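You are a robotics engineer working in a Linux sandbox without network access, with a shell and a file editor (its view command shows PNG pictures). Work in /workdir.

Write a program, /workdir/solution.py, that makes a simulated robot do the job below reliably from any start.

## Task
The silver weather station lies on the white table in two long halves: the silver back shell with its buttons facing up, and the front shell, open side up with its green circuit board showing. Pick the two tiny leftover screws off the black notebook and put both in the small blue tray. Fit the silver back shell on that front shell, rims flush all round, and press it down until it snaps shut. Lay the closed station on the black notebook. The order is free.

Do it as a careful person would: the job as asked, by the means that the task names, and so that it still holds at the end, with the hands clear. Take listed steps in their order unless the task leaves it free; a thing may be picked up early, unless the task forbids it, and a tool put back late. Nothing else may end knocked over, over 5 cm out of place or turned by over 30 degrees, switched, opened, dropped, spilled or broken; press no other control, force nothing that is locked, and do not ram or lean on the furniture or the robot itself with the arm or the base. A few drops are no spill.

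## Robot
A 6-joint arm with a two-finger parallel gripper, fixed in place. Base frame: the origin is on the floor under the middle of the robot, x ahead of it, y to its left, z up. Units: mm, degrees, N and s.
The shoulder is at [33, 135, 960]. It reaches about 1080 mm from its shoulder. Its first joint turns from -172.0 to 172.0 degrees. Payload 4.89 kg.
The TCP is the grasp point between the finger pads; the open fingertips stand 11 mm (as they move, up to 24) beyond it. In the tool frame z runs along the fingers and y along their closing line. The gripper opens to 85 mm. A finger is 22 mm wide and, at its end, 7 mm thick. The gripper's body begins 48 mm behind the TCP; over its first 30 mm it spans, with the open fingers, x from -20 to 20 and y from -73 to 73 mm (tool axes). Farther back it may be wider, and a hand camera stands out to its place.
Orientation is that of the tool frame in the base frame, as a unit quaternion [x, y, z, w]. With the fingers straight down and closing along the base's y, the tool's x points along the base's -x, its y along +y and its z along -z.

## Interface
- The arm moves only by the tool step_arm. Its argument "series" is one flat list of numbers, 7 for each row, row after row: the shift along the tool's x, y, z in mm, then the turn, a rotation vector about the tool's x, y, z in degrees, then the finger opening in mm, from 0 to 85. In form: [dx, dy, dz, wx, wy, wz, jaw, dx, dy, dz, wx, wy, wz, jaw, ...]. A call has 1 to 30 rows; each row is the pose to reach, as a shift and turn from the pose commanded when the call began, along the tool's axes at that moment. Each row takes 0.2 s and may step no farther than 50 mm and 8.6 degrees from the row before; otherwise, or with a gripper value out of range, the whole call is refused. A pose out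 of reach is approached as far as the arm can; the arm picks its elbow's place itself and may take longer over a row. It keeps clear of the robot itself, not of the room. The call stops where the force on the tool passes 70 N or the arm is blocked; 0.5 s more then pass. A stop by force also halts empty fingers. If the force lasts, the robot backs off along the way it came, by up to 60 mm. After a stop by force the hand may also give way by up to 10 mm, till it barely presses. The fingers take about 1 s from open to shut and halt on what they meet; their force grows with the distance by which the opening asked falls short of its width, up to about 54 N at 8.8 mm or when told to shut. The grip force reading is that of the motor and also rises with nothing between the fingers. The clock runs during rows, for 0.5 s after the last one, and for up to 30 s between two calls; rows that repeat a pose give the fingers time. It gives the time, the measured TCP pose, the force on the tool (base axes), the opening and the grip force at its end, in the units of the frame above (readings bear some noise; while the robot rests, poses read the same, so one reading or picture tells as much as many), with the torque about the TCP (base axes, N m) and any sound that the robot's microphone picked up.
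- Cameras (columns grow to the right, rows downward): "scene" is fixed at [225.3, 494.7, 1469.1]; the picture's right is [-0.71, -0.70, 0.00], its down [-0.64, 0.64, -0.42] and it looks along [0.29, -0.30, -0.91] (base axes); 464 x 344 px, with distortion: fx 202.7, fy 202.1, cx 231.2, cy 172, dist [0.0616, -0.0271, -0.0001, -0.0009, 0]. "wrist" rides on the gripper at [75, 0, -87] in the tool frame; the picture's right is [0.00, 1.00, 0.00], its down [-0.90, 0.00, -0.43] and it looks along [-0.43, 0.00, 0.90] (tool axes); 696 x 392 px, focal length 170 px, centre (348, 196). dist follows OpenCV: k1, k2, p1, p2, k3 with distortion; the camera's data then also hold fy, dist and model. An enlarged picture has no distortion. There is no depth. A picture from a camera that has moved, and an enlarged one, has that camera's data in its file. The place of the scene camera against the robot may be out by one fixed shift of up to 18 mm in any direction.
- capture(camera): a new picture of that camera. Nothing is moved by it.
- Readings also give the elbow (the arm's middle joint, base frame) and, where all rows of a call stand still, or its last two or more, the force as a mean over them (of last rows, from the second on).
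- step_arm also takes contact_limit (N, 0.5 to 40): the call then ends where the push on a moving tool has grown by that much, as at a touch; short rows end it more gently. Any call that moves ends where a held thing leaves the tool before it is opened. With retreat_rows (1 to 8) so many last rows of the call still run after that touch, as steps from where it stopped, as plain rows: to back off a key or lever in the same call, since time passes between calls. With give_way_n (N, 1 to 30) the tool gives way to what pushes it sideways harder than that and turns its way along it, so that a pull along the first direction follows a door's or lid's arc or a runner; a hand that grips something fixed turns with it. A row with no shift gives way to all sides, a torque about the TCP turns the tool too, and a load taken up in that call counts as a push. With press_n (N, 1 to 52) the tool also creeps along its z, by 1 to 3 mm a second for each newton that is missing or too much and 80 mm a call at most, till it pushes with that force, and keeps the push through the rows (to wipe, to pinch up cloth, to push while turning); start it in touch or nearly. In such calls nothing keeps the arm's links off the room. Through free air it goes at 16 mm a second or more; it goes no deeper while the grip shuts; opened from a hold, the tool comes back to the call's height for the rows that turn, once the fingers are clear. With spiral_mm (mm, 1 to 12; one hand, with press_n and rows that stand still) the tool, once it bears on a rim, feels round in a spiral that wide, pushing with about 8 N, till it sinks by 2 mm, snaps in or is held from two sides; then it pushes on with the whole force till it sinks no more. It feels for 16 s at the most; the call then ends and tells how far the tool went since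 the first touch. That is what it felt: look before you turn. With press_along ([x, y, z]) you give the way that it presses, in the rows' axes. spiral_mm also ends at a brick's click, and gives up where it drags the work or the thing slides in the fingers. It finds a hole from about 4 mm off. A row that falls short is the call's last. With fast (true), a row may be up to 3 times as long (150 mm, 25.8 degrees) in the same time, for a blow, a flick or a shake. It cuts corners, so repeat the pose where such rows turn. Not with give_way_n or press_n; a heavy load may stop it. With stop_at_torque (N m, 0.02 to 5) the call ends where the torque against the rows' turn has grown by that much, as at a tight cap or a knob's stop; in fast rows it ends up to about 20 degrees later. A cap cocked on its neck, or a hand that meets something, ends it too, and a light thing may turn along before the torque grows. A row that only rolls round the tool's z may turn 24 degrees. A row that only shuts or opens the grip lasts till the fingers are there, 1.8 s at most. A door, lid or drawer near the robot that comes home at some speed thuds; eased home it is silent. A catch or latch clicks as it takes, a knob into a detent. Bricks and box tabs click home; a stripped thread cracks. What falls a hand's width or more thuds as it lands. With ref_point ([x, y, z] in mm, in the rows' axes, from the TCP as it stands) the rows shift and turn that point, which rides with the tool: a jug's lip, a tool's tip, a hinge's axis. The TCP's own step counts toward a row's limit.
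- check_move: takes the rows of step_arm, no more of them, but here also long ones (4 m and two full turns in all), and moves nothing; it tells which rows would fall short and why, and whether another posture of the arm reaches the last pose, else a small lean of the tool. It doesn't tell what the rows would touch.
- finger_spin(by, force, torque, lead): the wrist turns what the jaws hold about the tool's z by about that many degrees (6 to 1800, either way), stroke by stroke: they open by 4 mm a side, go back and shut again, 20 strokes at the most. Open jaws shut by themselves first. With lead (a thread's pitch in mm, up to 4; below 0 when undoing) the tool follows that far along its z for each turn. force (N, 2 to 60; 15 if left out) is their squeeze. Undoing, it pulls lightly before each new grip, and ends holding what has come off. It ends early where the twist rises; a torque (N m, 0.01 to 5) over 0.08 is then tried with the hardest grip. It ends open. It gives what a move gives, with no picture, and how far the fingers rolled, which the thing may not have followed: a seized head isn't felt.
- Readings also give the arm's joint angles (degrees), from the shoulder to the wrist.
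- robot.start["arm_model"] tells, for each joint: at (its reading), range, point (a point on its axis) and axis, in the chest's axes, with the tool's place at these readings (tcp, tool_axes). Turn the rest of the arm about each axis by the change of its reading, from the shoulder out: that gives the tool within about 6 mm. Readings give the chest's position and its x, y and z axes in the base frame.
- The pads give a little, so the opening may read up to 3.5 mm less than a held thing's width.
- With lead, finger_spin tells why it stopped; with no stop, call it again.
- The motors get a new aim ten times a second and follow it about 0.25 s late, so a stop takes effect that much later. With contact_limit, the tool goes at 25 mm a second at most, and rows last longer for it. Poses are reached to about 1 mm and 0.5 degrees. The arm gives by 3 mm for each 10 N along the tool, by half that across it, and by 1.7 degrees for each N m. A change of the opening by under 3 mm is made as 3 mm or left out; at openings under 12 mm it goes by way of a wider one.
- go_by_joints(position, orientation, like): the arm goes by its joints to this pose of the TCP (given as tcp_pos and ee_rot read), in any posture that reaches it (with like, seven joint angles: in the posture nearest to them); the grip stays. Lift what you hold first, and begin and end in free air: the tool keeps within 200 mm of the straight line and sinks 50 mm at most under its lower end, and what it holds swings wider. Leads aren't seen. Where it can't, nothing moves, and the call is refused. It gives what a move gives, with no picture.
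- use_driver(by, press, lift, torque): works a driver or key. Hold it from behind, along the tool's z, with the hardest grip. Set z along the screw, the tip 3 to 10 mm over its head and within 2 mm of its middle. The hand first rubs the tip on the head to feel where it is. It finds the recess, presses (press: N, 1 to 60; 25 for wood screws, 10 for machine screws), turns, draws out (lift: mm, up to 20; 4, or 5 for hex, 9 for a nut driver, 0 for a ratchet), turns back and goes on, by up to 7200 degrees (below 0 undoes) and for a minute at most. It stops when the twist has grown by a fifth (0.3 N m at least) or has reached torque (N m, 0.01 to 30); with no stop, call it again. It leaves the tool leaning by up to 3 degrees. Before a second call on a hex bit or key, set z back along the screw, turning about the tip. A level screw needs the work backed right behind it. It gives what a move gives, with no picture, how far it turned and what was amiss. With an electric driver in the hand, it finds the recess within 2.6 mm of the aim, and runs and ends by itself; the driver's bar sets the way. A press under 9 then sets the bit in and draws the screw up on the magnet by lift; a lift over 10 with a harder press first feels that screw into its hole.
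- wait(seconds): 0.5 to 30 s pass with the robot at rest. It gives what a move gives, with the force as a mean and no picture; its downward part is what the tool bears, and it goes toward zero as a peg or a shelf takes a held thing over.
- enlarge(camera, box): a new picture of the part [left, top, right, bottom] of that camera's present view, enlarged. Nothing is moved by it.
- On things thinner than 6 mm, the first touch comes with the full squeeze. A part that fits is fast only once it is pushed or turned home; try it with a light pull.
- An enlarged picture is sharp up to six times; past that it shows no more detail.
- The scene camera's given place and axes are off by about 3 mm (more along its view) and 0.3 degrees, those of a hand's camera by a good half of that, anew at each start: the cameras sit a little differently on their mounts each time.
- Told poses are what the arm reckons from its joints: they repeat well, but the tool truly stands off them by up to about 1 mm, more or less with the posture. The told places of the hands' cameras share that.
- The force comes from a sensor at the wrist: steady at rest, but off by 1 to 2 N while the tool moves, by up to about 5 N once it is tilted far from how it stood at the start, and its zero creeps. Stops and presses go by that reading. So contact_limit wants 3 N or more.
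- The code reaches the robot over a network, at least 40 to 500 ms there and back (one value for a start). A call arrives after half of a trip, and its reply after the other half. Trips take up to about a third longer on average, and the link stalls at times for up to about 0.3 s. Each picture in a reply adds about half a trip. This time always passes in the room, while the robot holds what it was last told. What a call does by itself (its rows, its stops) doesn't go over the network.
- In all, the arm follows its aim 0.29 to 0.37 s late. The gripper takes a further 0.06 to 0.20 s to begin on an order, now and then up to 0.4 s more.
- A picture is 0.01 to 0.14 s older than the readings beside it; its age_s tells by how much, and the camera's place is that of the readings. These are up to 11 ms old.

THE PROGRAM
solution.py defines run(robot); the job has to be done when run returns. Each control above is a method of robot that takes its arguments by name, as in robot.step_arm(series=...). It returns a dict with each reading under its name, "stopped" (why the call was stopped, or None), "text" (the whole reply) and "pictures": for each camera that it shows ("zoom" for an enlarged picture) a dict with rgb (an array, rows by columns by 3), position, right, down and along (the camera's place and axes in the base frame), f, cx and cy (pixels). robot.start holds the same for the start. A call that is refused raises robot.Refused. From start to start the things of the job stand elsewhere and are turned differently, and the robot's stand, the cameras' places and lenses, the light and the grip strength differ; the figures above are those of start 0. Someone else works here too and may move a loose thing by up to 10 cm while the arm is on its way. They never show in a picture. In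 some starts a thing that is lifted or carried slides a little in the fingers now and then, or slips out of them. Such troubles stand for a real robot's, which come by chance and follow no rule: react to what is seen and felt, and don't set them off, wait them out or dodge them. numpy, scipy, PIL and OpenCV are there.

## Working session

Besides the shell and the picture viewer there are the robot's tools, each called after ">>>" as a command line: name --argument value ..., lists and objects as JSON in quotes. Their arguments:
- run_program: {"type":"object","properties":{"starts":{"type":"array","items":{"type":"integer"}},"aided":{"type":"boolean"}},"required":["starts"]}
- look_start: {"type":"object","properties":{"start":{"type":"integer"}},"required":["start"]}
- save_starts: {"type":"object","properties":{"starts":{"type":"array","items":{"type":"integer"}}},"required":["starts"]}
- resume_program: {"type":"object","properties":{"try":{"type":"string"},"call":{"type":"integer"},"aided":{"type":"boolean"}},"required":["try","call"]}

Start 0 reads:
time_s: 0.0
tcp_pos: [512.9, 226.9, 1005.5]
ee_rot: [0.0, 1.0, 0.0, 0.0]
contact_force: [0.0, 0.0, 0.0]
ft_torque: [0.0, 0.0, 0.0]
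opening: 85.3
finger_force: 0.0
joint angles: [11.3, 2.9, 0.0, 107.6, 110.4, 90.0, 11.3]
elbow: [79.1, 11.0, 1384.0]
chest position: [0.0, 0.0, 959.9]
chest axes: [[1.0, 0.0, 0.0], [0.0, 1.0, 0.0], [0.0, 0.0, 1.0]]
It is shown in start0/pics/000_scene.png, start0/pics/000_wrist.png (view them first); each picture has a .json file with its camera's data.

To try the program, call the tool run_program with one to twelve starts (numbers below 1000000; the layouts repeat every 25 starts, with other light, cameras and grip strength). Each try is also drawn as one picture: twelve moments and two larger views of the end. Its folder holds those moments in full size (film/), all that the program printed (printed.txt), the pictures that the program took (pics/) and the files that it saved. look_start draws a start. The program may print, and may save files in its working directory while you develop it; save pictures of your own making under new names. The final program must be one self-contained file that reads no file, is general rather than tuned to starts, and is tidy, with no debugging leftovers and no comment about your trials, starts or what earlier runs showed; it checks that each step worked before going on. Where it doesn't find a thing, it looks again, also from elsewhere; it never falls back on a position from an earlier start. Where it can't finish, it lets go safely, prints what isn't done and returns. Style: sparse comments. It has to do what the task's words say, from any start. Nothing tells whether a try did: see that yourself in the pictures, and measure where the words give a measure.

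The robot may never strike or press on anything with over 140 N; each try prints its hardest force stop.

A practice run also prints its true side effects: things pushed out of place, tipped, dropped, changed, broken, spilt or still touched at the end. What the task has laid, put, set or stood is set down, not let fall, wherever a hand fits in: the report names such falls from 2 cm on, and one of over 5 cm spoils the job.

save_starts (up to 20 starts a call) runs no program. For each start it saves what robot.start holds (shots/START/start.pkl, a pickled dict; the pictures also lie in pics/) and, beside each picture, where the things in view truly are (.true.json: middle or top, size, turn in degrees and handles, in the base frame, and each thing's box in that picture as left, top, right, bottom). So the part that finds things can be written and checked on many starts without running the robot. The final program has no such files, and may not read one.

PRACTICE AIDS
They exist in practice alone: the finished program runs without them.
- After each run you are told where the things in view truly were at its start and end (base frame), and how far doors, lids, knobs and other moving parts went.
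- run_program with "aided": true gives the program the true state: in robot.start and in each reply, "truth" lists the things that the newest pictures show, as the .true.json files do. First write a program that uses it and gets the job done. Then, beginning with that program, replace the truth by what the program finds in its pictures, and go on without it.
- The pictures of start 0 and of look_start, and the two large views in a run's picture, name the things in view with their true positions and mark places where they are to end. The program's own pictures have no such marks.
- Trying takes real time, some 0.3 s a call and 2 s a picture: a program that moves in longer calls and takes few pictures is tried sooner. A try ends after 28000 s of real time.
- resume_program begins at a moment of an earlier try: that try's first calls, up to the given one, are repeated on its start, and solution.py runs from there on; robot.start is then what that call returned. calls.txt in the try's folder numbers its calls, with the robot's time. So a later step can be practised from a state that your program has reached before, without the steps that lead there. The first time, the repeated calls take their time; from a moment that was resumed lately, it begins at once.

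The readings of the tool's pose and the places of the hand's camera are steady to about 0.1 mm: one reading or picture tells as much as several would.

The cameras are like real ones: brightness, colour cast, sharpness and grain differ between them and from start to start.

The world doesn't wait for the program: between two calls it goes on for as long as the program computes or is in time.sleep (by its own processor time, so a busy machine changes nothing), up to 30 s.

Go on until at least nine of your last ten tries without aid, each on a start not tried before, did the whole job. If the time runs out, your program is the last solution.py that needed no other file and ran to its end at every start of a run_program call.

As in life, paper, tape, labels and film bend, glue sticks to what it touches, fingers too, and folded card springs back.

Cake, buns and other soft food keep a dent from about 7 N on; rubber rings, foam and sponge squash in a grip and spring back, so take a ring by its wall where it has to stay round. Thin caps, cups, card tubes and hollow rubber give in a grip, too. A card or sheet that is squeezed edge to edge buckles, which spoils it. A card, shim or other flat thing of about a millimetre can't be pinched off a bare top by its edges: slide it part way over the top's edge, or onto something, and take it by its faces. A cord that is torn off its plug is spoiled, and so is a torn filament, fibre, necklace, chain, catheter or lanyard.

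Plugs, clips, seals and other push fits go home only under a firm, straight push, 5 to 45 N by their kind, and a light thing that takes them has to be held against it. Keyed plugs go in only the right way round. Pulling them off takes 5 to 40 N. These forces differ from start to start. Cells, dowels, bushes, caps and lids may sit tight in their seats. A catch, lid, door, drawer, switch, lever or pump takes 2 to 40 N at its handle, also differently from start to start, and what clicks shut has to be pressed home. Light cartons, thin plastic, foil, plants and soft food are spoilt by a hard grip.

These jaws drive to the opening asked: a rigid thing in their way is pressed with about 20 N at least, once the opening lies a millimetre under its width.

```bash
cd /workdir && ls -laR . | head -50 && cat start0/pics/*.json; nproc; free -g; python3 -V
```

```text
.:
total 16
drwxr-xr-x  4 agent agent 4096 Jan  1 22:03 .
drwxr-xr-x 22 root  root  4096 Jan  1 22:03 ..
drwxr-xr-x  2 agent agent 4096 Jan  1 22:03 pics
drwxr-xr-x  3 agent agent 4096 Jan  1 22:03 start0

./pics:
total 8
drwxr-xr-x 2 agent agent 4096 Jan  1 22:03 .
drwxr-xr-x 4 agent agent 4096 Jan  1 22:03 ..

./start0:
total 12
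drwxr-xr-x 3 agent agent 4096 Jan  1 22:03 .
drwxr-xr-x 4 agent agent 4096 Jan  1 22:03 ..
drwxr-xr-x 2 agent agent 4096 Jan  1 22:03 pics

./start0/pics:
total 592
drwxr-xr-x 2 agent agent   4096 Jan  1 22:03 .
drwxr-xr-x 3 agent agent   4096 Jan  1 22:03 ..
-rw-r--r-- 1 agent agent    274 Jan  1  1970 000_scene.json
-rw-r--r-- 1 agent agent 223839 Jan  1  1970 000_scene.png
-rw-r--r-- 1 agent agent    194 Jan  1  1970 000_wrist.json
-rw-r--r-- 1 agent agent 364474 Jan  1  1970 000_wrist.png
{"position": [225.3, 494.7, 1469.1], "right": [-0.7092, -0.705, 0.0], "down": [-0.641, 0.6449, -0.4162], "along": [0.2934, -0.2952, -0.9093], "f": 202.7, "cx": 231.2, "cy": 172.0, "fy": 202.1, "dist": [0.0616, -0.0271, -0.0001, -0.0009, 0], "model": "radial", "age_s": 0.11}{"position": [438.8, 227.2, 1092.4], "right": [-0.0001, 1.0, 0.0011], "down": [0.9022, -0.0004, 0.4313], "along": [0.4313, 0.0011, -0.9022], "f": 170.2, "cx": 348.0, "cy": 196.0, "age_s": 0.045}2
               total        used        free      shared  buff/cache   available
Mem:               3           0           3           0           0           3
Swap:              0           0           0
Python 3.13.15
```

View /workdir/start0/pics/000_scene.png

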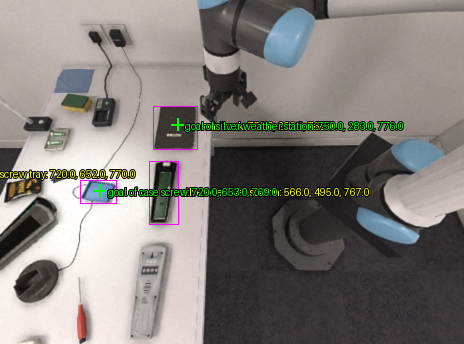

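View /workdir/start0/pics/000_wrist.png

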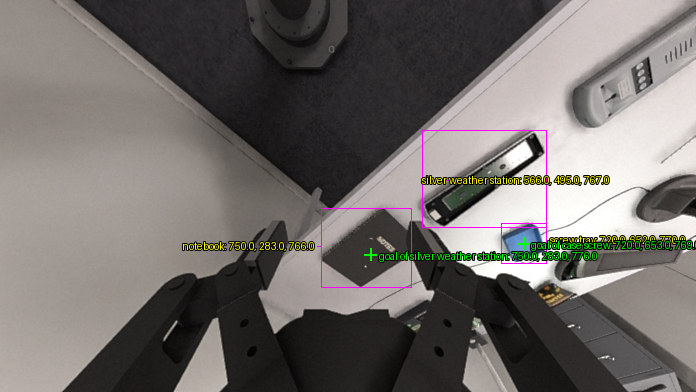

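>>> save_starts --starts '[0,1,2,3,4,5,6,7,8,9,10,11,12]'

```text
shots/0: start.pkl, pics/000_scene.true.json, pics/000_wrist.true.json
shots/1: start.pkl, pics/000_scene.true.json, pics/000_wrist.true.json
shots/2: start.pkl, pics/000_scene.true.json, pics/000_wrist.true.json
shots/3: start.pkl, pics/000_scene.true.json, pics/000_wrist.true.json
shots/4: start.pkl, pics/000_scene.true.json, pics/000_wrist.true.json
shots/5: start.pkl, pics/000_scene.true.json, pics/000_wrist.true.json
shots/6: start.pkl, pics/000_scene.true.json, pics/000_wrist.true.json
shots/7: start.pkl, pics/000_scene.true.json, pics/000_wrist.true.json
shots/8: start.pkl, pics/000_scene.true.json, pics/000_wrist.true.json
shots/9: start.pkl, pics/000_scene.true.json, pics/000_wrist.true.json
shots/10: start.pkl, pics/000_scene.true.json, pics/000_wrist.true.json
shots/11: start.pkl, pics/000_scene.true.json, pics/000_wrist.true.json
shots/12: start.pkl, pics/000_scene.true.json, pics/000_wrist.true.json
```

>>> look_start --start 1

```text
time_s: 0.0
tcp_pos: [210.2, 393.8, 1068.9]
ee_rot: [0.0, 1.0, 0.0, 0.0]
contact_force: [0.0, 0.0, 0.0]
ft_torque: [0.0, 0.0, 0.0]
opening: 85.1
finger_force: 0.0
joint angles: [50.5, -11.8, 0.0, 111.4, 99.5, 90.0, 50.5]
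elbow: [-1.0, -62.8, 1375.9]
chest position: [0.1, -0.0, 960.1]
chest axes: [[1.0, 0.0, 0.0], [0.0, 1.0, 0.0], [0.0, 0.0, 1.0]]
pictures: runs/002_start1/pics/000_scene.png, runs/002_start1/pics/000_wrist.png
```

>>> save_starts --starts '[13,14,15,16,17,18,19,20,21,22,23,24]'

```text
shots/13: start.pkl, pics/000_scene.true.json, pics/000_wrist.true.json
shots/14: start.pkl, pics/000_scene.true.json, pics/000_wrist.true.json
shots/15: start.pkl, pics/000_scene.true.json, pics/000_wrist.true.json
shots/16: start.pkl, pics/000_scene.true.json, pics/000_wrist.true.json
shots/17: start.pkl, pics/000_scene.true.json, pics/000_wrist.true.json
shots/18: start.pkl, pics/000_scene.true.json, pics/000_wrist.true.json
shots/19: start.pkl, pics/000_scene.true.json, pics/000_wrist.true.json
shots/20: start.pkl, pics/000_scene.true.json, pics/000_wrist.true.json
shots/21: start.pkl, pics/000_scene.true.json, pics/000_wrist.true.json
shots/22: start.pkl, pics/000_scene.true.json, pics/000_wrist.true.json
shots/23: start.pkl, pics/000_scene.true.json, pics/000_wrist.true.json
shots/24: start.pkl, pics/000_scene.true.json, pics/000_wrist.true.json
```

```bash
cd /workdir && ls -R shots/0; cat shots/0/pics/*.true.json; echo; python3 -c "
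import pickle
d=pickle.load(open('shots/0/start.pkl','rb'))
for k,v in d.items():
    if k=='pictures':
        for c,p in v.items():
            print(c,{a:(b if a!='rgb' else b.shape) for a,b in p.items()})
    else: print(k,v)
"
```

```text
shots/0:
pics
start.pkl

shots/0/pics:
000_scene.json
000_scene.png
000_scene.true.json
000_wrist.json
000_wrist.png
000_wrist.true.json
{"time_s": 0.0, "things": [{"name": "screw tray", "centre": [720.0, 652.0, 770.0], "size": [90.0, 70.0, 16.0], "yaw": -144.0, "tilt": 2, "foot_top_z": [760.0, 780.0], "box": [80, 180, 116, 203]}, {"name": "silver weather station", "centre": [566.0, 495.0, 767.0], "size": [235.0, 85.0, 14.0], "yaw": -45.0, "tilt": 0, "foot_top_z": [760.0, 774.0], "box": [149, 161, 178, 224]}, {"name": "notebook", "centre": [750.0, 283.0, 766.0], "size": [155.0, 210.0, 13.0], "yaw": 45.0, "tilt": 0, "foot_top_z": [760.0, 773.0], "box": [153, 106, 197, 149]}]}{"time_s": 0.0, "things": [{"name": "screw tray", "centre": [720.0, 652.0, 770.0], "size": [90.0, 70.0, 16.0], "yaw": -144.0, "tilt": 2, "foot_top_z": [760.0, 780.0], "box": [501, 223, 546, 263]}, {"name": "silver weather station", "centre": [566.0, 495.0, 767.0], "size": [235.0, 85.0, 14.0], "yaw": -45.0, "tilt": 0, "foot_top_z": [760.0, 774.0], "box": [422, 130, 546, 227]}, {"name": "notebook", "centre": [750.0, 283.0, 766.0], "size": [155.0, 210.0, 13.0], "yaw": 45.0, "tilt": 0, "foot_top_z": [760.0, 773.0], "box": [321, 208, 411, 287]}]}
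stopped None
text time_s: 0.0
tcp_pos: [512.9, 226.9, 1005.5]
ee_rot: [0.0, 1.0, 0.0, 0.0]
contact_force: [0.0, 0.0, 0.0]
ft_torque: [0.0, 0.0, 0.0]
opening: 85.3
finger_force: 0.0
joint angles: [11.3, 2.9, 0.0, 107.6, 110.4, 90.0, 11.3]
elbow: [79.1, 11.0, 1384.0]
chest position: [0.0, 0.0, 959.9]
chest axes: [[1.0, 0.0, 0.0], [0.0, 1.0, 0.0], [0.0, 0.0, 1.0]]
time_s 0.0
tcp_pos [512.9, 226.9, 1005.5]
ee_rot [0.0, 1.0, 0.0, 0.0]
contact_force [0.0, 0.0, 0.0]
ft_torque [0.0, 0.0, 0.0]
opening 85.3
finger_force 0.0
joint angles [11.3, 2.9, 0.0, 107.6, 110.4, 90.0, 11.3]
elbow [79.1, 11.0, 1384.0]
chest position [0.0, 0.0, 959.9]
chest axes [[1.0, 0.0, 0.0], [0.0, 1.0, 0.0], [0.0, 0.0, 1.0]]
scene {'position': array([ 225.3,  494.7, 1469.1]), 'right': array([-0.7092, -0.705 ,  0.    ]), 'down': array([-0.641 ,  0.6449, -0.4162]), 'along': array([ 0.2934, -0.2952, -0.9093]), 'f': 202.7, 'cx': 231.2, 'cy': 172.0, 'fy': 202.1, 'dist': array([ 0.0616, -0.0271, -0.0001, -0.0009,  0.    ]), 'model': 'radial', 'age_s': 0.11, 'rgb': (344, 464, 3)}
wrist {'position': array([ 438.8,  227.2, 1092.4]), 'right': array([-1.0e-04,  1.0e+00,  1.1e-03]), 'down': array([ 9.022e-01, -4.000e-04,  4.313e-01]), 'along': array([ 0.4313,  0.0011, -0.9022]), 'f': 170.2, 'cx': 348.0, 'cy': 196.0, 'age_s': 0.045, 'rgb': (392, 696, 3)}
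arm_model {'at': [11.29, 2.86, 0.0, 107.57, 110.43, 90.03, 11.27], 'range': [[-170.0, 170.0], [-95.0, 112.0], [0.0, 0.0], [2.0, 164.0], [-66.0, 273.0], [-170.0, 170.0], [-175.0, 175.0]], 'point': [[60.0, 0.0, 0.0], [33.0, 135.3, 0.0], [33.0, 135.3, 0.0], [79.4, 11.0, 424.5], [439.7, 82.9, 287.6], [414.8, 207.4, 287.6], [512.9, 227.0, 187.6]], 'axis': [[0.0, 0.0, 1.0], [-0.1957, 0.9807, 0.0], [0.0, 0.0, 0.0], [-0.1957, 0.9807, 0.0], [0.1957, -0.9807, 0.0], [-0.9807, -0.1957, 0.0], [0.0001, -0.0005, -1.0]], 'slides': [False, False, False, False, False, False, False], 'tcp': [512.9, 226.9, 45.6], 'tool_axes': [[-1.0, -0.0003, -0.0001], [-0.0003, 1.0, -0.0005], [0.0001, -0.0005, -1.0]]}
```

View /workdir/runs/002_start1/pics/000_scene.png

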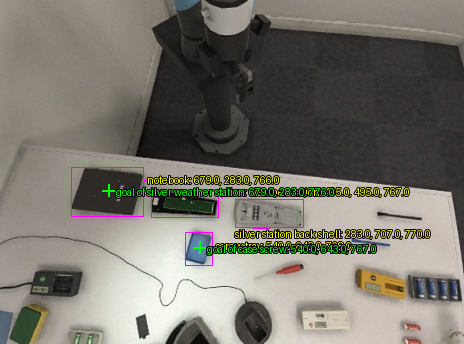

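```bash
cd /workdir && cat > mont.py <<'E'
import pickle,json,numpy as np,cv2
for cam,name,cols in (('scene','ms',4),('wrist','mw',3)):
    ims=[]
    for s in range(25):
        d=pickle.load(open(f'shots/{s}/start.pkl','rb'))
        im=d['pictures'][cam]['rgb'][:,:,::-1].copy()
        im=cv2.resize(im,(464,344) if cam=='scene' else (620,350))
        cv2.putText(im,str(s),(5,25),0,0.9,(0,0,255),2)
        ims.append(im)
    per=cols*3
    for k in range(0,25,per):
        g=ims[k:k+per]
        while len(g)%cols: g.append(np.zeros_like(ims[0]))
        cv2.imwrite(f'pics/{name}{k//per}.png',np.vstack([np.hstack(g[i:i+cols]) for i in range(0,len(g),cols)]))
for s in range(25):
    d=pickle.load(open(f'shots/{s}/start.pkl','rb'))
    T={}
    for c in('scene','wrist'):
        for t in json.load(open(f'shots/{s}/pics/000_{c}.true.json'))['things']: T[t['name']]=t
    p=d['pictures']['scene'];w=d['pictures']['wrist']
    print(s,d['tcp_pos'],d['ee_rot'],p['position'],p['along'],p['f'],p['rgb'].shape,w['f'],w['rgb'].shape,w.get('dist'))
    for n,t in sorted(T.items()): print('    ',n,t['centre'],t['size'],t['yaw'],t['tilt'],t['foot_top_z'],{k:v for k,v in t.items() if k not in('name','centre','size','yaw','tilt','foot_top_z','box')})
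E
python3 mont.py
```

```text
0 [512.9, 226.9, 1005.5] [0.0, 1.0, 0.0, 0.0] [ 225.3  494.7 1469.1] [ 0.2934 -0.2952 -0.9093] 202.7 (344, 464, 3) 170.2 (392, 696, 3) None
     notebook [750.0, 283.0, 766.0] [155.0, 210.0, 13.0] 45.0 0 [760.0, 773.0] {}
     screw tray [720.0, 652.0, 770.0] [90.0, 70.0, 16.0] -144.0 2 [760.0, 780.0] {}
     silver weather station [566.0, 495.0, 767.0] [235.0, 85.0, 14.0] -45.0 0 [760.0, 774.0] {}
1 [210.2, 393.8, 1068.9] [0.0, 1.0, 0.0, 0.0] [ 397.1  646.4 1468. ] [-0.1597 -0.2019 -0.9663] 187.4 (344, 464, 3) 170.2 (392, 696, 3) None
     notebook [679.0, 283.0, 766.0] [155.0, 210.0, 13.0] 45.0 0 [760.0, 773.0] {}
     screw tray [540.0, 643.0, 768.0] [90.0, 70.0, 16.0] 38.0 0 [760.0, 776.0] {}
     silver station back shell [283.0, 707.0, 770.0] [235.0, 85.0, 19.0] -45.0 1 [760.0, 781.0] {}
     silver weather station [495.0, 495.0, 767.0] [235.0, 85.0, 14.0] -45.0 0 [760.0, 774.0] {}
2 [118.4, 504.3, 1056.0] [0.0, 1.0, 0.0, 0.0] [ 228.2 -485.  1319.8] [ 0.4539  0.8319 -0.3192] 235.0 (344, 464, 3) 170.2 (392, 696, 3) None
     notebook [714.0, 318.0, 766.0] [155.0, 210.0, 13.0] 45.0 0 [760.0, 773.0] {}
     screw tray [828.0, 404.0, 769.0] [90.0, 70.0, 16.0] 48.0 2 [760.0, 779.0] {}
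     silver station back shell [318.0, 743.0, 770.0] [235.0, 85.0, 19.0] -45.0 1 [760.0, 781.0] {}
     silver station battery cover [268.0, 793.0, 779.0] [62.0, 30.0, 3.0] -45.0 1 [777.0, 781.0] {}
     silver weather station [530.0, 530.0, 767.0] [235.0, 85.0, 14.0] -45.0 0 [760.0, 774.0] {}
3 [468.6, 372.4, 1074.6] [0.0, 1.0, 0.0, 0.0] [ 231.2  648.6 1311.5] [ 0.6257 -0.0814 -0.7758] 206.3 (344, 464, 3) 170.2 (392, 696, 3) None
     notebook [714.0, 318.0, 766.0] [155.0, 210.0, 13.0] 45.0 0 [760.0, 773.0] {}
     screw tray [569.0, 701.0, 768.0] [90.0, 70.0, 16.0] -22.0 0 [760.0, 776.0] {}
     silver weather station [530.0, 530.0, 767.0] [235.0, 85.0, 14.0] -45.0 0 [760.0, 774.0] {}
4 [583.6, 128.2, 1009.5] [0.0, 1.0, 0.0, -0.001] [  62.7 -637.9 1321.8] [ 0.7095  0.6737 -0.2067] 219.8 (344, 464, 3) 170.2 (392, 696, 3) None
     notebook [785.0, 319.0, 766.0] [155.0, 210.0, 13.0] 45.0 0 [760.0, 773.0] {}
     screw tray [618.0, 677.0, 768.0] [90.0, 70.0, 16.0] -54.0 0 [760.0, 776.0] {}
     silver weather station [601.0, 531.0, 767.0] [235.0, 85.0, 14.0] -45.0 0 [760.0, 774.0] {}
5 [547.1, 121.7, 1000.9] [-0.001, 1.0, 0.0, 0.0] [ 224.  -483.1 1320.8] [ 0.2262  0.9384 -0.2613] 192.4 (344, 464, 3) 170.2 (392, 696, 3) None
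     notebook [749.0, 354.0, 766.0] [155.0, 210.0, 13.0] 45.0 0 [760.0, 773.0] {}
     screw tray [601.0, 756.0, 768.0] [90.0, 70.0, 16.0] -10.0 0 [760.0, 776.0] {}
     silver weather station [565.0, 566.0, 767.0] [235.0, 85.0, 14.0] -45.0 0 [760.0, 774.0] {}
6 [113.4, 598.1, 1069.0] [0.0, 1.0, 0.0, -0.001] [ 396.4  646.3 1468.2] [-0.2001 -0.204  -0.9583] 201.6 (344, 464, 3) 170.2 (392, 696, 3) None
     notebook [750.0, 354.0, 766.0] [155.0, 210.0, 13.0] 45.0 0 [760.0, 773.0] {}
     screw tray [555.0, 777.0, 768.0] [90.0, 70.0, 16.0] 55.0 0 [760.0, 776.0] {}
     silver station back shell [354.0, 778.0, 770.0] [235.0, 85.0, 19.0] -45.0 1 [760.0, 781.0] {}
     silver station battery cover [303.0, 829.0, 779.0] [62.0, 30.0, 3.0] -45.0 1 [777.0, 781.0] {}
     silver weather station [566.0, 566.0, 767.0] [235.0, 85.0, 14.0] -45.0 0 [760.0, 774.0] {}
7 [402.1, 406.6, 1032.8] [0.001, 1.0, 0.0, 0.001] [  60.7 -636.  1481.5] [ 0.5905  0.7773 -0.2169] 224.1 (344, 464, 3) 170.2 (392, 696, 3) None
     notebook [714.0, 318.0, 766.0] [155.0, 210.0, 13.0] 45.0 0 [760.0, 773.0] {}
     screw tray [709.0, 570.0, 768.0] [90.0, 70.0, 16.0] -118.0 0 [760.0, 776.0] {}
     silver station back shell [318.0, 743.0, 770.0] [235.0, 85.0, 19.0] -45.0 1 [760.0, 781.0] {}
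     silver weather station [530.0, 530.0, 767.0] [235.0, 85.0, 14.0] -45.0 0 [760.0, 774.0] {}
8 [258.3, 546.0, 1031.4] [0.0, 1.0, 0.0, 0.0] [  56.1 -487.6 1473.9] [ 0.3353  0.6903 -0.6411] 236.5 (344, 464, 3) 170.2 (392, 696, 3) None
     cross-head screwdriver [378.0, 866.0, 769.0] [165.0, 18.0, 18.0] -25.0 0 [760.0, 778.0] {}
     notebook [679.0, 283.0, 766.0] [155.0, 210.0, 13.0] 45.0 0 [760.0, 773.0] {}
     screw tray [813.0, 581.0, 768.0] [90.0, 70.0, 16.0] 27.0 0 [760.0, 776.0] {}
     silver station back shell [283.0, 707.0, 770.0] [235.0, 85.0, 19.0] -45.0 1 [760.0, 781.0] {}
     silver station battery cover [232.0, 758.0, 779.0] [62.0, 30.0, 3.0] -45.0 1 [777.0, 781.0] {}
     silver weather station [495.0, 495.0, 767.0] [235.0, 85.0, 14.0] -45.0 0 [760.0, 774.0] {}
9 [535.1, 165.8, 1035.1] [-0.001, 1.0, 0.003, -0.001] [  52.4 -633.8 1318. ] [ 0.1317  0.9001 -0.4153] 230.5 (344, 464, 3) 170.2 (392, 696, 3) None
     notebook [749.0, 354.0, 766.0] [155.0, 210.0, 13.0] 45.0 0 [760.0, 773.0] {}
     screw tray [827.0, 656.0, 770.0] [90.0, 70.0, 16.0] -70.0 2 [760.0, 779.0] {}
     silver weather station [565.0, 566.0, 767.0] [235.0, 85.0, 14.0] -45.0 0 [760.0, 774.0] {}
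10 [346.4, 436.2, 1051.2] [-0.001, 1.0, 0.0, 0.0] [ 228.7  645.6 1310.3] [ 0.4812 -0.2431 -0.8422] 198.1 (344, 464, 3) 170.2 (392, 696, 3) None
     notebook [714.0, 318.0, 766.0] [155.0, 210.0, 13.0] 45.0 0 [760.0, 773.0] {}
     screw tray [623.0, 720.0, 770.0] [90.0, 70.0, 16.0] 91.0 2 [760.0, 779.0] {}
     silver station back shell [318.0, 743.0, 770.0] [235.0, 85.0, 19.0] -45.0 1 [760.0, 781.0] {}
     silver weather station [530.0, 531.0, 767.0] [235.0, 85.0, 14.0] -45.0 0 [760.0, 774.0] {}
11 [256.0, 354.4, 1069.3] [0.0, 1.0, 0.0, 0.0] [ 226.1  495.6 1309.1] [ 0.3435 -0.2435 -0.907 ] 182.3 (344, 464, 3) 170.2 (392, 696, 3) None
     notebook [750.0, 354.0, 766.0] [155.0, 210.0, 13.0] 45.0 0 [760.0, 773.0] {}
     screw tray [542.0, 757.0, 768.0] [90.0, 70.0, 16.0] -40.0 0 [760.0, 776.0] {}
     silver weather station [566.0, 566.0, 767.0] [235.0, 85.0, 14.0] -45.0 0 [760.0, 774.0] {}
12 [279.6, 504.6, 1073.6] [-0.001, 1.0, 0.0, 0.001] [  58.2 -488.  1474.8] [ 0.4531  0.6687 -0.5895] 204.0 (344, 464, 3) 170.2 (392, 696, 3) None
     notebook [679.0, 354.0, 766.0] [155.0, 210.0, 13.0] 45.0 0 [760.0, 773.0] {}
     screw tray [822.0, 599.0, 768.0] [90.0, 70.0, 16.0] -122.0 0 [760.0, 776.0] {}
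     silver station back shell [283.0, 778.0, 770.0] [235.0, 85.0, 19.0] -45.0 1 [760.0, 781.0] {}
     silver station battery cover [232.0, 829.0, 779.0] [62.0, 30.0, 3.0] -45.0 1 [777.0, 781.0] {}
     silver weather station [495.0, 566.0, 767.0] [235.0, 85.0, 14.0] -45.0 0 [760.0, 774.0] {}
13 [502.0, 367.2, 1012.5] [0.0, 1.0, 0.0, 0.0] [  59.1 -635.  1481.4] [ 0.503   0.8354 -0.2213] 235.6 (344, 464, 3) 170.2 (392, 696, 3) None
     notebook [679.0, 283.0, 766.0] [155.0, 210.0, 13.0] 45.0 0 [760.0, 773.0] {}
     screw tray [478.0, 685.0, 768.0] [90.0, 70.0, 16.0] -38.0 0 [760.0, 776.0] {}Traceback (most recent call last):
  File "/workdir/mont.py", line 22, in <module>
    for n,t in sorted(T.items()): print('    ',n,t['centre'],t['size'],t['yaw'],t['tilt'],t['foot_top_z'],{k:v for k,v in t.items() if k not in('name','centre','size','yaw','tilt','foot_top_z','box')})
                                                             ~^^^^^^^^
KeyError: 'size'
```

```bash
cd /workdir && cat > mont2.py <<'E'
import pickle,json,numpy as np,cv2
for s in range(13,25):
    d=pickle.load(open(f'shots/{s}/start.pkl','rb'))
    T={}
    for c in('scene','wrist'):
        for t in json.load(open(f'shots/{s}/pics/000_{c}.true.json'))['things']: T[t['name']]=t
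    p=d['pictures']['scene'];w=d['pictures']['wrist']
    print(s,d['tcp_pos'],p['position'],p['along'],p['f'])
    for n,t in sorted(T.items()): print('    ',[v for k,v in t.items() if k!='box'])
E
python3 mont2.py
```

```text
13 [502.0, 367.2, 1012.5] [  59.1 -635.  1481.4] [ 0.503   0.8354 -0.2213] 235.6
     ['notebook', [679.0, 283.0, 766.0], [155.0, 210.0, 13.0], 45.0, 0, [760.0, 773.0]]
     ['screw tray', [478.0, 685.0, 768.0], [90.0, 70.0, 16.0], -38.0, 0, [760.0, 776.0]]
     ['silver station alarm button', [302.0, 663.0, 778.0], [[302.0, 663.0, 779.0]], 'slides', [-0.01, -0.02, -1.0], -0.0, [0.0, 1.0]]
     ['silver station channel button', [327.0, 688.0, 777.0], [[327.0, 688.0, 779.0]], 'slides', [-0.01, -0.02, -1.0], -0.0, [0.0, 1.0]]
     ['silver station hour button', [310.0, 671.0, 778.0], [[310.0, 671.0, 779.0]], 'slides', [-0.01, -0.02, -1.0], -0.0, [0.0, 1.0]]
     ['silver station unit button', [319.0, 680.0, 778.0], [[319.0, 680.0, 779.0]], 'slides', [-0.01, -0.02, -1.0], -0.0, [0.0, 1.0]]
     ['silver weather station', [495.0, 495.0, 767.0], [235.0, 85.0, 14.0], -45.0, 0, [760.0, 774.0]]
     ['stand cord', [794.0, 501.0, 765.0], [[512.0, 860.0, 764.0], [505.0, 841.0, 762.0], [1113.0, 203.0, 851.0], [1113.0, 204.0, 819.0]], 851.0]
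14 [543.0, -20.9, 1092.1] [ 231.6  648.  1471.9] [ 0.6474 -0.1092 -0.7543] 182.4
     ['notebook', [714.0, 318.0, 766.0], [155.0, 210.0, 13.0], 45.0, 0, [760.0, 773.0]]
     ['screw tray', [529.0, 721.0, 768.0], [90.0, 70.0, 16.0], 134.0, 0, [760.0, 776.0]]
     ['silver weather station', [530.0, 531.0, 767.0], [235.0, 85.0, 14.0], -45.0, 0, [760.0, 774.0]]
15 [554.7, -78.2, 1064.9] [ 228.2  494.2 1470.5] [ 0.4605 -0.3229 -0.8269] 180.9
     ['notebook', [714.0, 318.0, 766.0], [155.0, 210.0, 13.0], 45.0, 0, [760.0, 773.0]]
     ['screw tray', [730.0, 553.0, 768.0], [90.0, 70.0, 16.0], -86.0, 0, [760.0, 776.0]]
     ['silver weather station', [530.0, 531.0, 767.0], [235.0, 85.0, 14.0], -45.0, 0, [760.0, 774.0]]
16 [107.5, 444.6, 1095.4] [  59.2 -484.5 1324. ] [ 0.5073  0.8583 -0.0774] 211.4
     ['notebook', [714.0, 247.0, 766.0], [155.0, 210.0, 13.0], 45.0, 0, [760.0, 773.0]]
     ['screw tray', [691.0, 549.0, 768.0], [90.0, 70.0, 16.0], -126.0, 0, [760.0, 776.0]]
     ['silver station back shell', [318.0, 672.0, 770.0], [235.0, 85.0, 19.0], -45.0, 1, [760.0, 781.0]]
     ['silver weather station', [530.0, 460.0, 767.0], [235.0, 85.0, 14.0], -45.0, 0, [760.0, 774.0]]
17 [220.5, 528.3, 1068.4] [  54.9 -633.4 1480.5] [ 0.273   0.9204 -0.2798] 234.6
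     ['notebook', [750.0, 283.0, 766.0], [155.0, 210.0, 13.0], 45.0, 0, [760.0, 773.0]]
     ['screw tray', [811.0, 433.0, 768.0], [90.0, 70.0, 16.0], -147.0, 0, [760.0, 776.0]]
     ['silver station back shell', [354.0, 707.0, 770.0], [235.0, 85.0, 19.0], -45.0, 1, [760.0, 781.0]]
     ['silver station battery cover', [303.0, 758.0, 779.0], [62.0, 30.0, 3.0], -45.0, 1, [777.0, 781.0]]
     ['silver weather station', [566.0, 495.0, 767.0], [235.0, 85.0, 14.0], -45.0, 0, [760.0, 774.0]]
18 [335.6, 281.8, 1035.6] [  61.1  651.6 1471.3] [ 0.6131  0.0883 -0.785 ] 189.1
     ['notebook', [785.0, 318.0, 766.0], [155.0, 210.0, 13.0], 45.0, 0, [760.0, 773.0]]
     ['screw tray', [913.0, 588.0, 768.0], [90.0, 70.0, 16.0], -164.0, 0, [760.0, 776.0]]
     ['silver weather station', [601.0, 530.0, 767.0], [235.0, 85.0, 14.0], -45.0, 0, [760.0, 774.0]]
19 [372.4, 286.8, 1003.5] [  61.5  497.4 1471.9] [ 0.6397 -0.1465 -0.7545] 183.6
     ['notebook', [679.0, 354.0, 766.0], [155.0, 210.0, 13.0], 45.0, 0, [760.0, 773.0]]
     ['screw tray', [698.0, 576.0, 768.0], [90.0, 70.0, 16.0], -38.0, 0, [760.0, 776.0]]
     ['silver weather station', [495.0, 566.0, 767.0], [235.0, 85.0, 14.0], -45.0, 0, [760.0, 774.0]]
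20 [303.9, 476.6, 1064.3] [  60.8 -489.7 1315.3] [ 0.5962  0.5739 -0.5614] 222.0
     ['notebook', [714.0, 318.0, 766.0], [155.0, 210.0, 13.0], 45.0, 0, [760.0, 773.0]]
     ['screw tray', [614.0, 732.0, 769.0], [90.0, 70.0, 16.0], -147.0, 2, [760.0, 779.0]]
     ['silver station back shell', [318.0, 743.0, 770.0], [235.0, 85.0, 19.0], -45.0, 1, [760.0, 781.0]]
     ['silver station battery cover', [268.0, 793.0, 779.0], [62.0, 30.0, 3.0], -45.0, 1, [777.0, 781.0]]
     ['silver weather station', [530.0, 530.0, 767.0], [235.0, 85.0, 14.0], -45.0, 0, [760.0, 774.0]]
21 [308.3, 328.1, 1070.1] [  61.3 -637.1 1320. ] [ 0.6285  0.7169 -0.3018] 182.8
     ['notebook', [714.0, 318.0, 766.0], [155.0, 210.0, 13.0], 45.0, 0, [760.0, 773.0]]
     ['screw tray', [658.0, 577.0, 768.0], [90.0, 70.0, 16.0], 171.0, 0, [760.0, 776.0]]
     ['silver weather station', [530.0, 530.0, 767.0], [235.0, 85.0, 14.0], -45.0, 0, [760.0, 774.0]]
22 [644.7, -42.2, 1048.4] [  62.7  650.8 1472.8] [ 0.7095  0.0441 -0.7034] 186.4
     ['notebook', [749.0, 354.0, 766.0], [155.0, 210.0, 13.0], 45.0, 0, [760.0, 773.0]]
     ['screw tray', [636.0, 791.0, 769.0], [90.0, 70.0, 16.0], -137.0, 2, [760.0, 779.0]]
     ['silver weather station', [565.0, 566.0, 767.0], [235.0, 85.0, 14.0], -45.0, 0, [760.0, 774.0]]
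23 [506.7, 239.9, 999.8] [  54.1 -632.9 1321.6] [ 0.2304  0.9493 -0.2136] 224.1
     ['notebook', [714.0, 318.0, 766.0], [155.0, 210.0, 13.0], 45.0, 0, [760.0, 773.0]]
     ['screw tray', [658.0, 576.0, 768.0], [90.0, 70.0, 16.0], 40.0, 0, [760.0, 776.0]]
     ['silver weather station', [530.0, 530.0, 767.0], [235.0, 85.0, 14.0], -45.0, 0, [760.0, 774.0]]
24 [128.3, 535.3, 1010.6] [ 224.3 -483.3 1480.1] [ 0.2392  0.9249 -0.2955] 196.3
     ['notebook', [785.0, 318.0, 766.0], [155.0, 210.0, 13.0], 45.0, 0, [760.0, 773.0]]
     ['screw tray', [610.0, 706.0, 768.0], [90.0, 70.0, 16.0], 9.0, 0, [760.0, 776.0]]
     ['silver station back shell', [389.0, 743.0, 770.0], [235.0, 85.0, 19.0], -45.0, 1, [760.0, 781.0]]
     ['silver station battery cover', [339.0, 793.0, 779.0], [62.0, 30.0, 3.0], -45.0, 1, [777.0, 781.0]]
     ['silver weather station', [601.0, 530.0, 767.0], [235.0, 85.0, 14.0], -45.0, 0, [760.0, 774.0]]
```

View /workdir/pics/ms0.png

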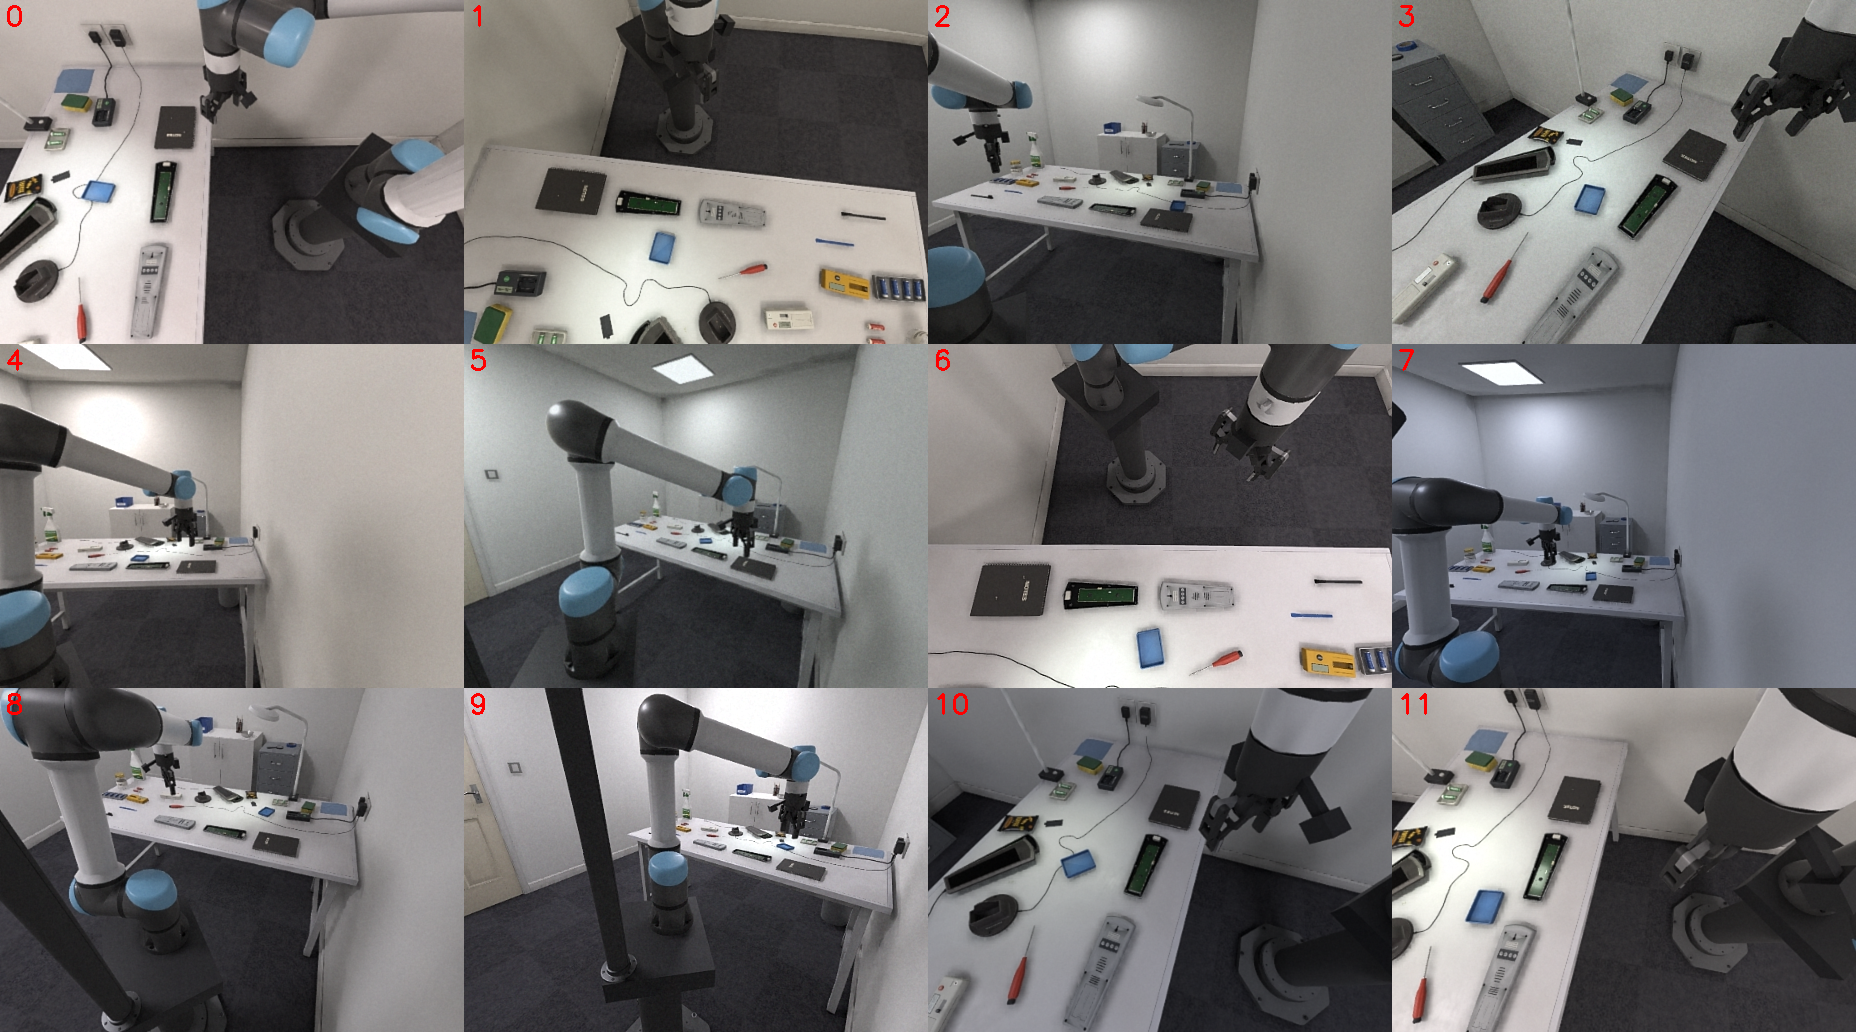

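View /workdir/pics/mw0.png

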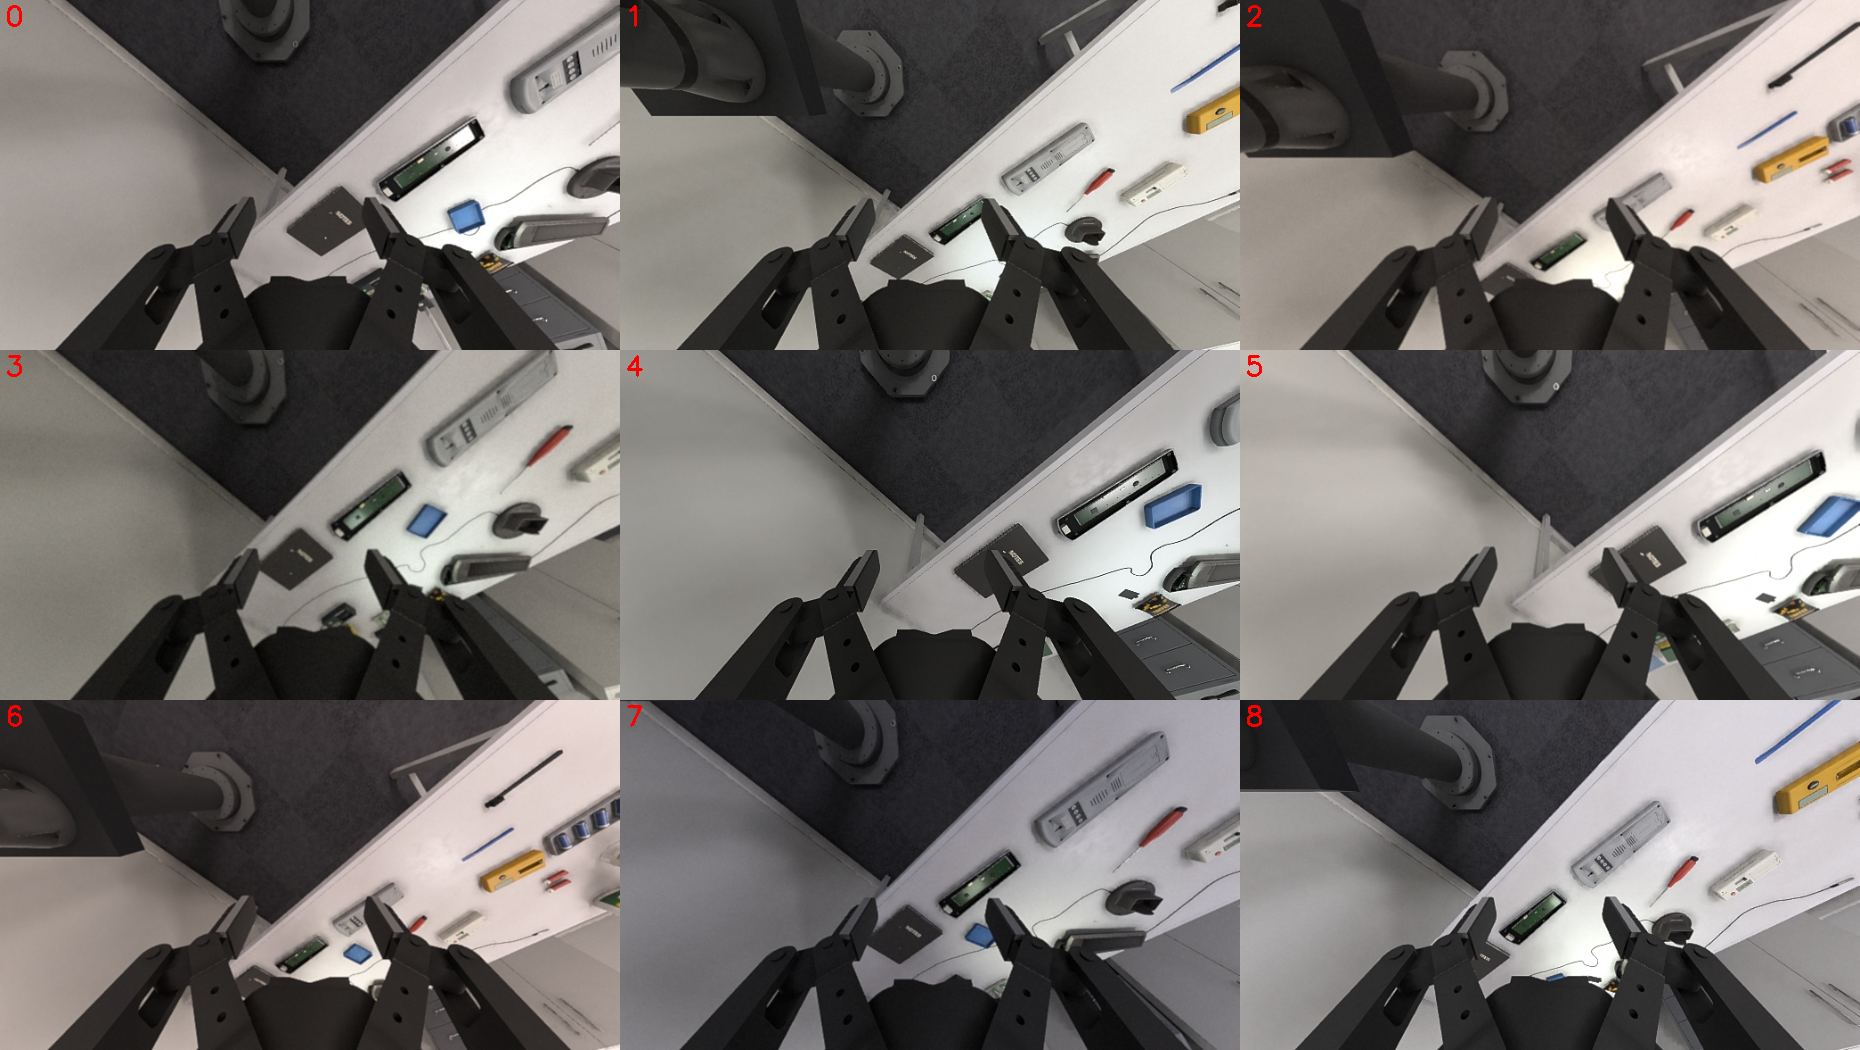

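```bash
cd /workdir && mkdir -p dev && cat > dev/base.py <<'E'
import numpy as np, cv2, pickle, json
from scipy.spatial.transform import Rotation as Rot

def down(yaw, tilt=0.0):
    """Tool axes with the fingers down and tool x at this bearing."""
    a = np.radians(yaw)
    x = np.array([np.cos(a), np.sin(a), 0.0]); z = np.array([0, 0, -1.0])
    R = np.column_stack([x, np.cross(z, x), z])
    return R @ Rot.from_rotvec([0, np.radians(tilt), 0]).as_matrix()

class Arm:
    def __init__(s, robot):
        s.r = robot; s.last = robot.start
        s.p = np.array(s.last['tcp_pos'], float); s.R = Rot.from_quat(s.last['ee_rot']).as_matrix()
        s.jaw = min(85.0, s.last['opening']); s.n = 0
    def move(s, p=None, R=None, jaw=None, step=45, turn=8, hold=0, **kw):
        p = s.p if p is None else np.array(p, float); R = s.R if R is None else R
        jaw = s.jaw if jaw is None else jaw
        d = s.R.T @ (p - s.p); w = np.degrees(Rot.from_matrix(s.R.T @ R).as_rotvec())
        n = int(max(1, np.ceil(np.linalg.norm(d) / step), np.ceil(np.linalg.norm(w) / turn)))
        if n + hold > 30:
            s.move(s.p + (p - s.p) / 2, s.R @ Rot.from_rotvec(np.radians(w) / 2).as_matrix(), jaw, step, turn, 0, **kw)
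            return s.move(p, R, jaw, step, turn, hold, **kw)
        rows = [[*(d * min(1, k / n)), *(w * min(1, k / n)), jaw] for k in range(1, n + hold + 1)]
        s.last = s.r.step_arm(series=[float(v) for r in rows for v in r], **kw)
        s.p, s.R, s.jaw = p, R, jaw
        if s.last['stopped']:
            s.p = np.array(s.last['tcp_pos'], float)
        return s.last
    def save(s, name, rep):
        pickle.dump({k: v for k, v in rep.items()}, open(name + '.pkl', 'wb'))
E
cat > dev/ex1.py <<'E'

def run(robot):
    import time
    a = Arm(robot)
    T = {t['name']: t for t in robot.start['truth']}
    print(T.keys())
    F = np.array(T['silver weather station']['centre']); N = np.array(T['notebook']['centre'])
    B = F + [-212, 212, 0]
    k = 0
    def shot(tag, boxes=()):
        t=time.time()
        r = robot.capture(camera='wrist'); a.save(tag, r)
        print(tag, r['text'], time.time()-t)
        print([ (t['name'],t['centre']) for t in r.get('truth',[])])
        for i, b in enumerate(boxes):
            r = robot.enlarge(camera='wrist', box=b); a.save(f'{tag}_z{i}', r)
            print({k:(v if k!='rgb' else v.shape) for k,v in r['pictures']['zoom'].items()})
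    r = a.move([F[0], F[1], 1050], down(135))
    print(r['text'], r['pictures'].keys())
    shot('over')
    for nm, P in (('F', F), ('B', B), ('N', N)):
        R = down(135, 25.5)
        cam = R @ [75, 0, -87]
        r = a.move(np.array([P[0], P[1], 970]) - cam, R)
        print(r['text'])
        shot(nm, [[248, 66, 448, 326], [290, 76, 406, 196], [290, 196, 406, 316], [290,163,406,228]])
E
cat dev/base.py dev/ex1.py > solution.py
```

```text
(no output)
```

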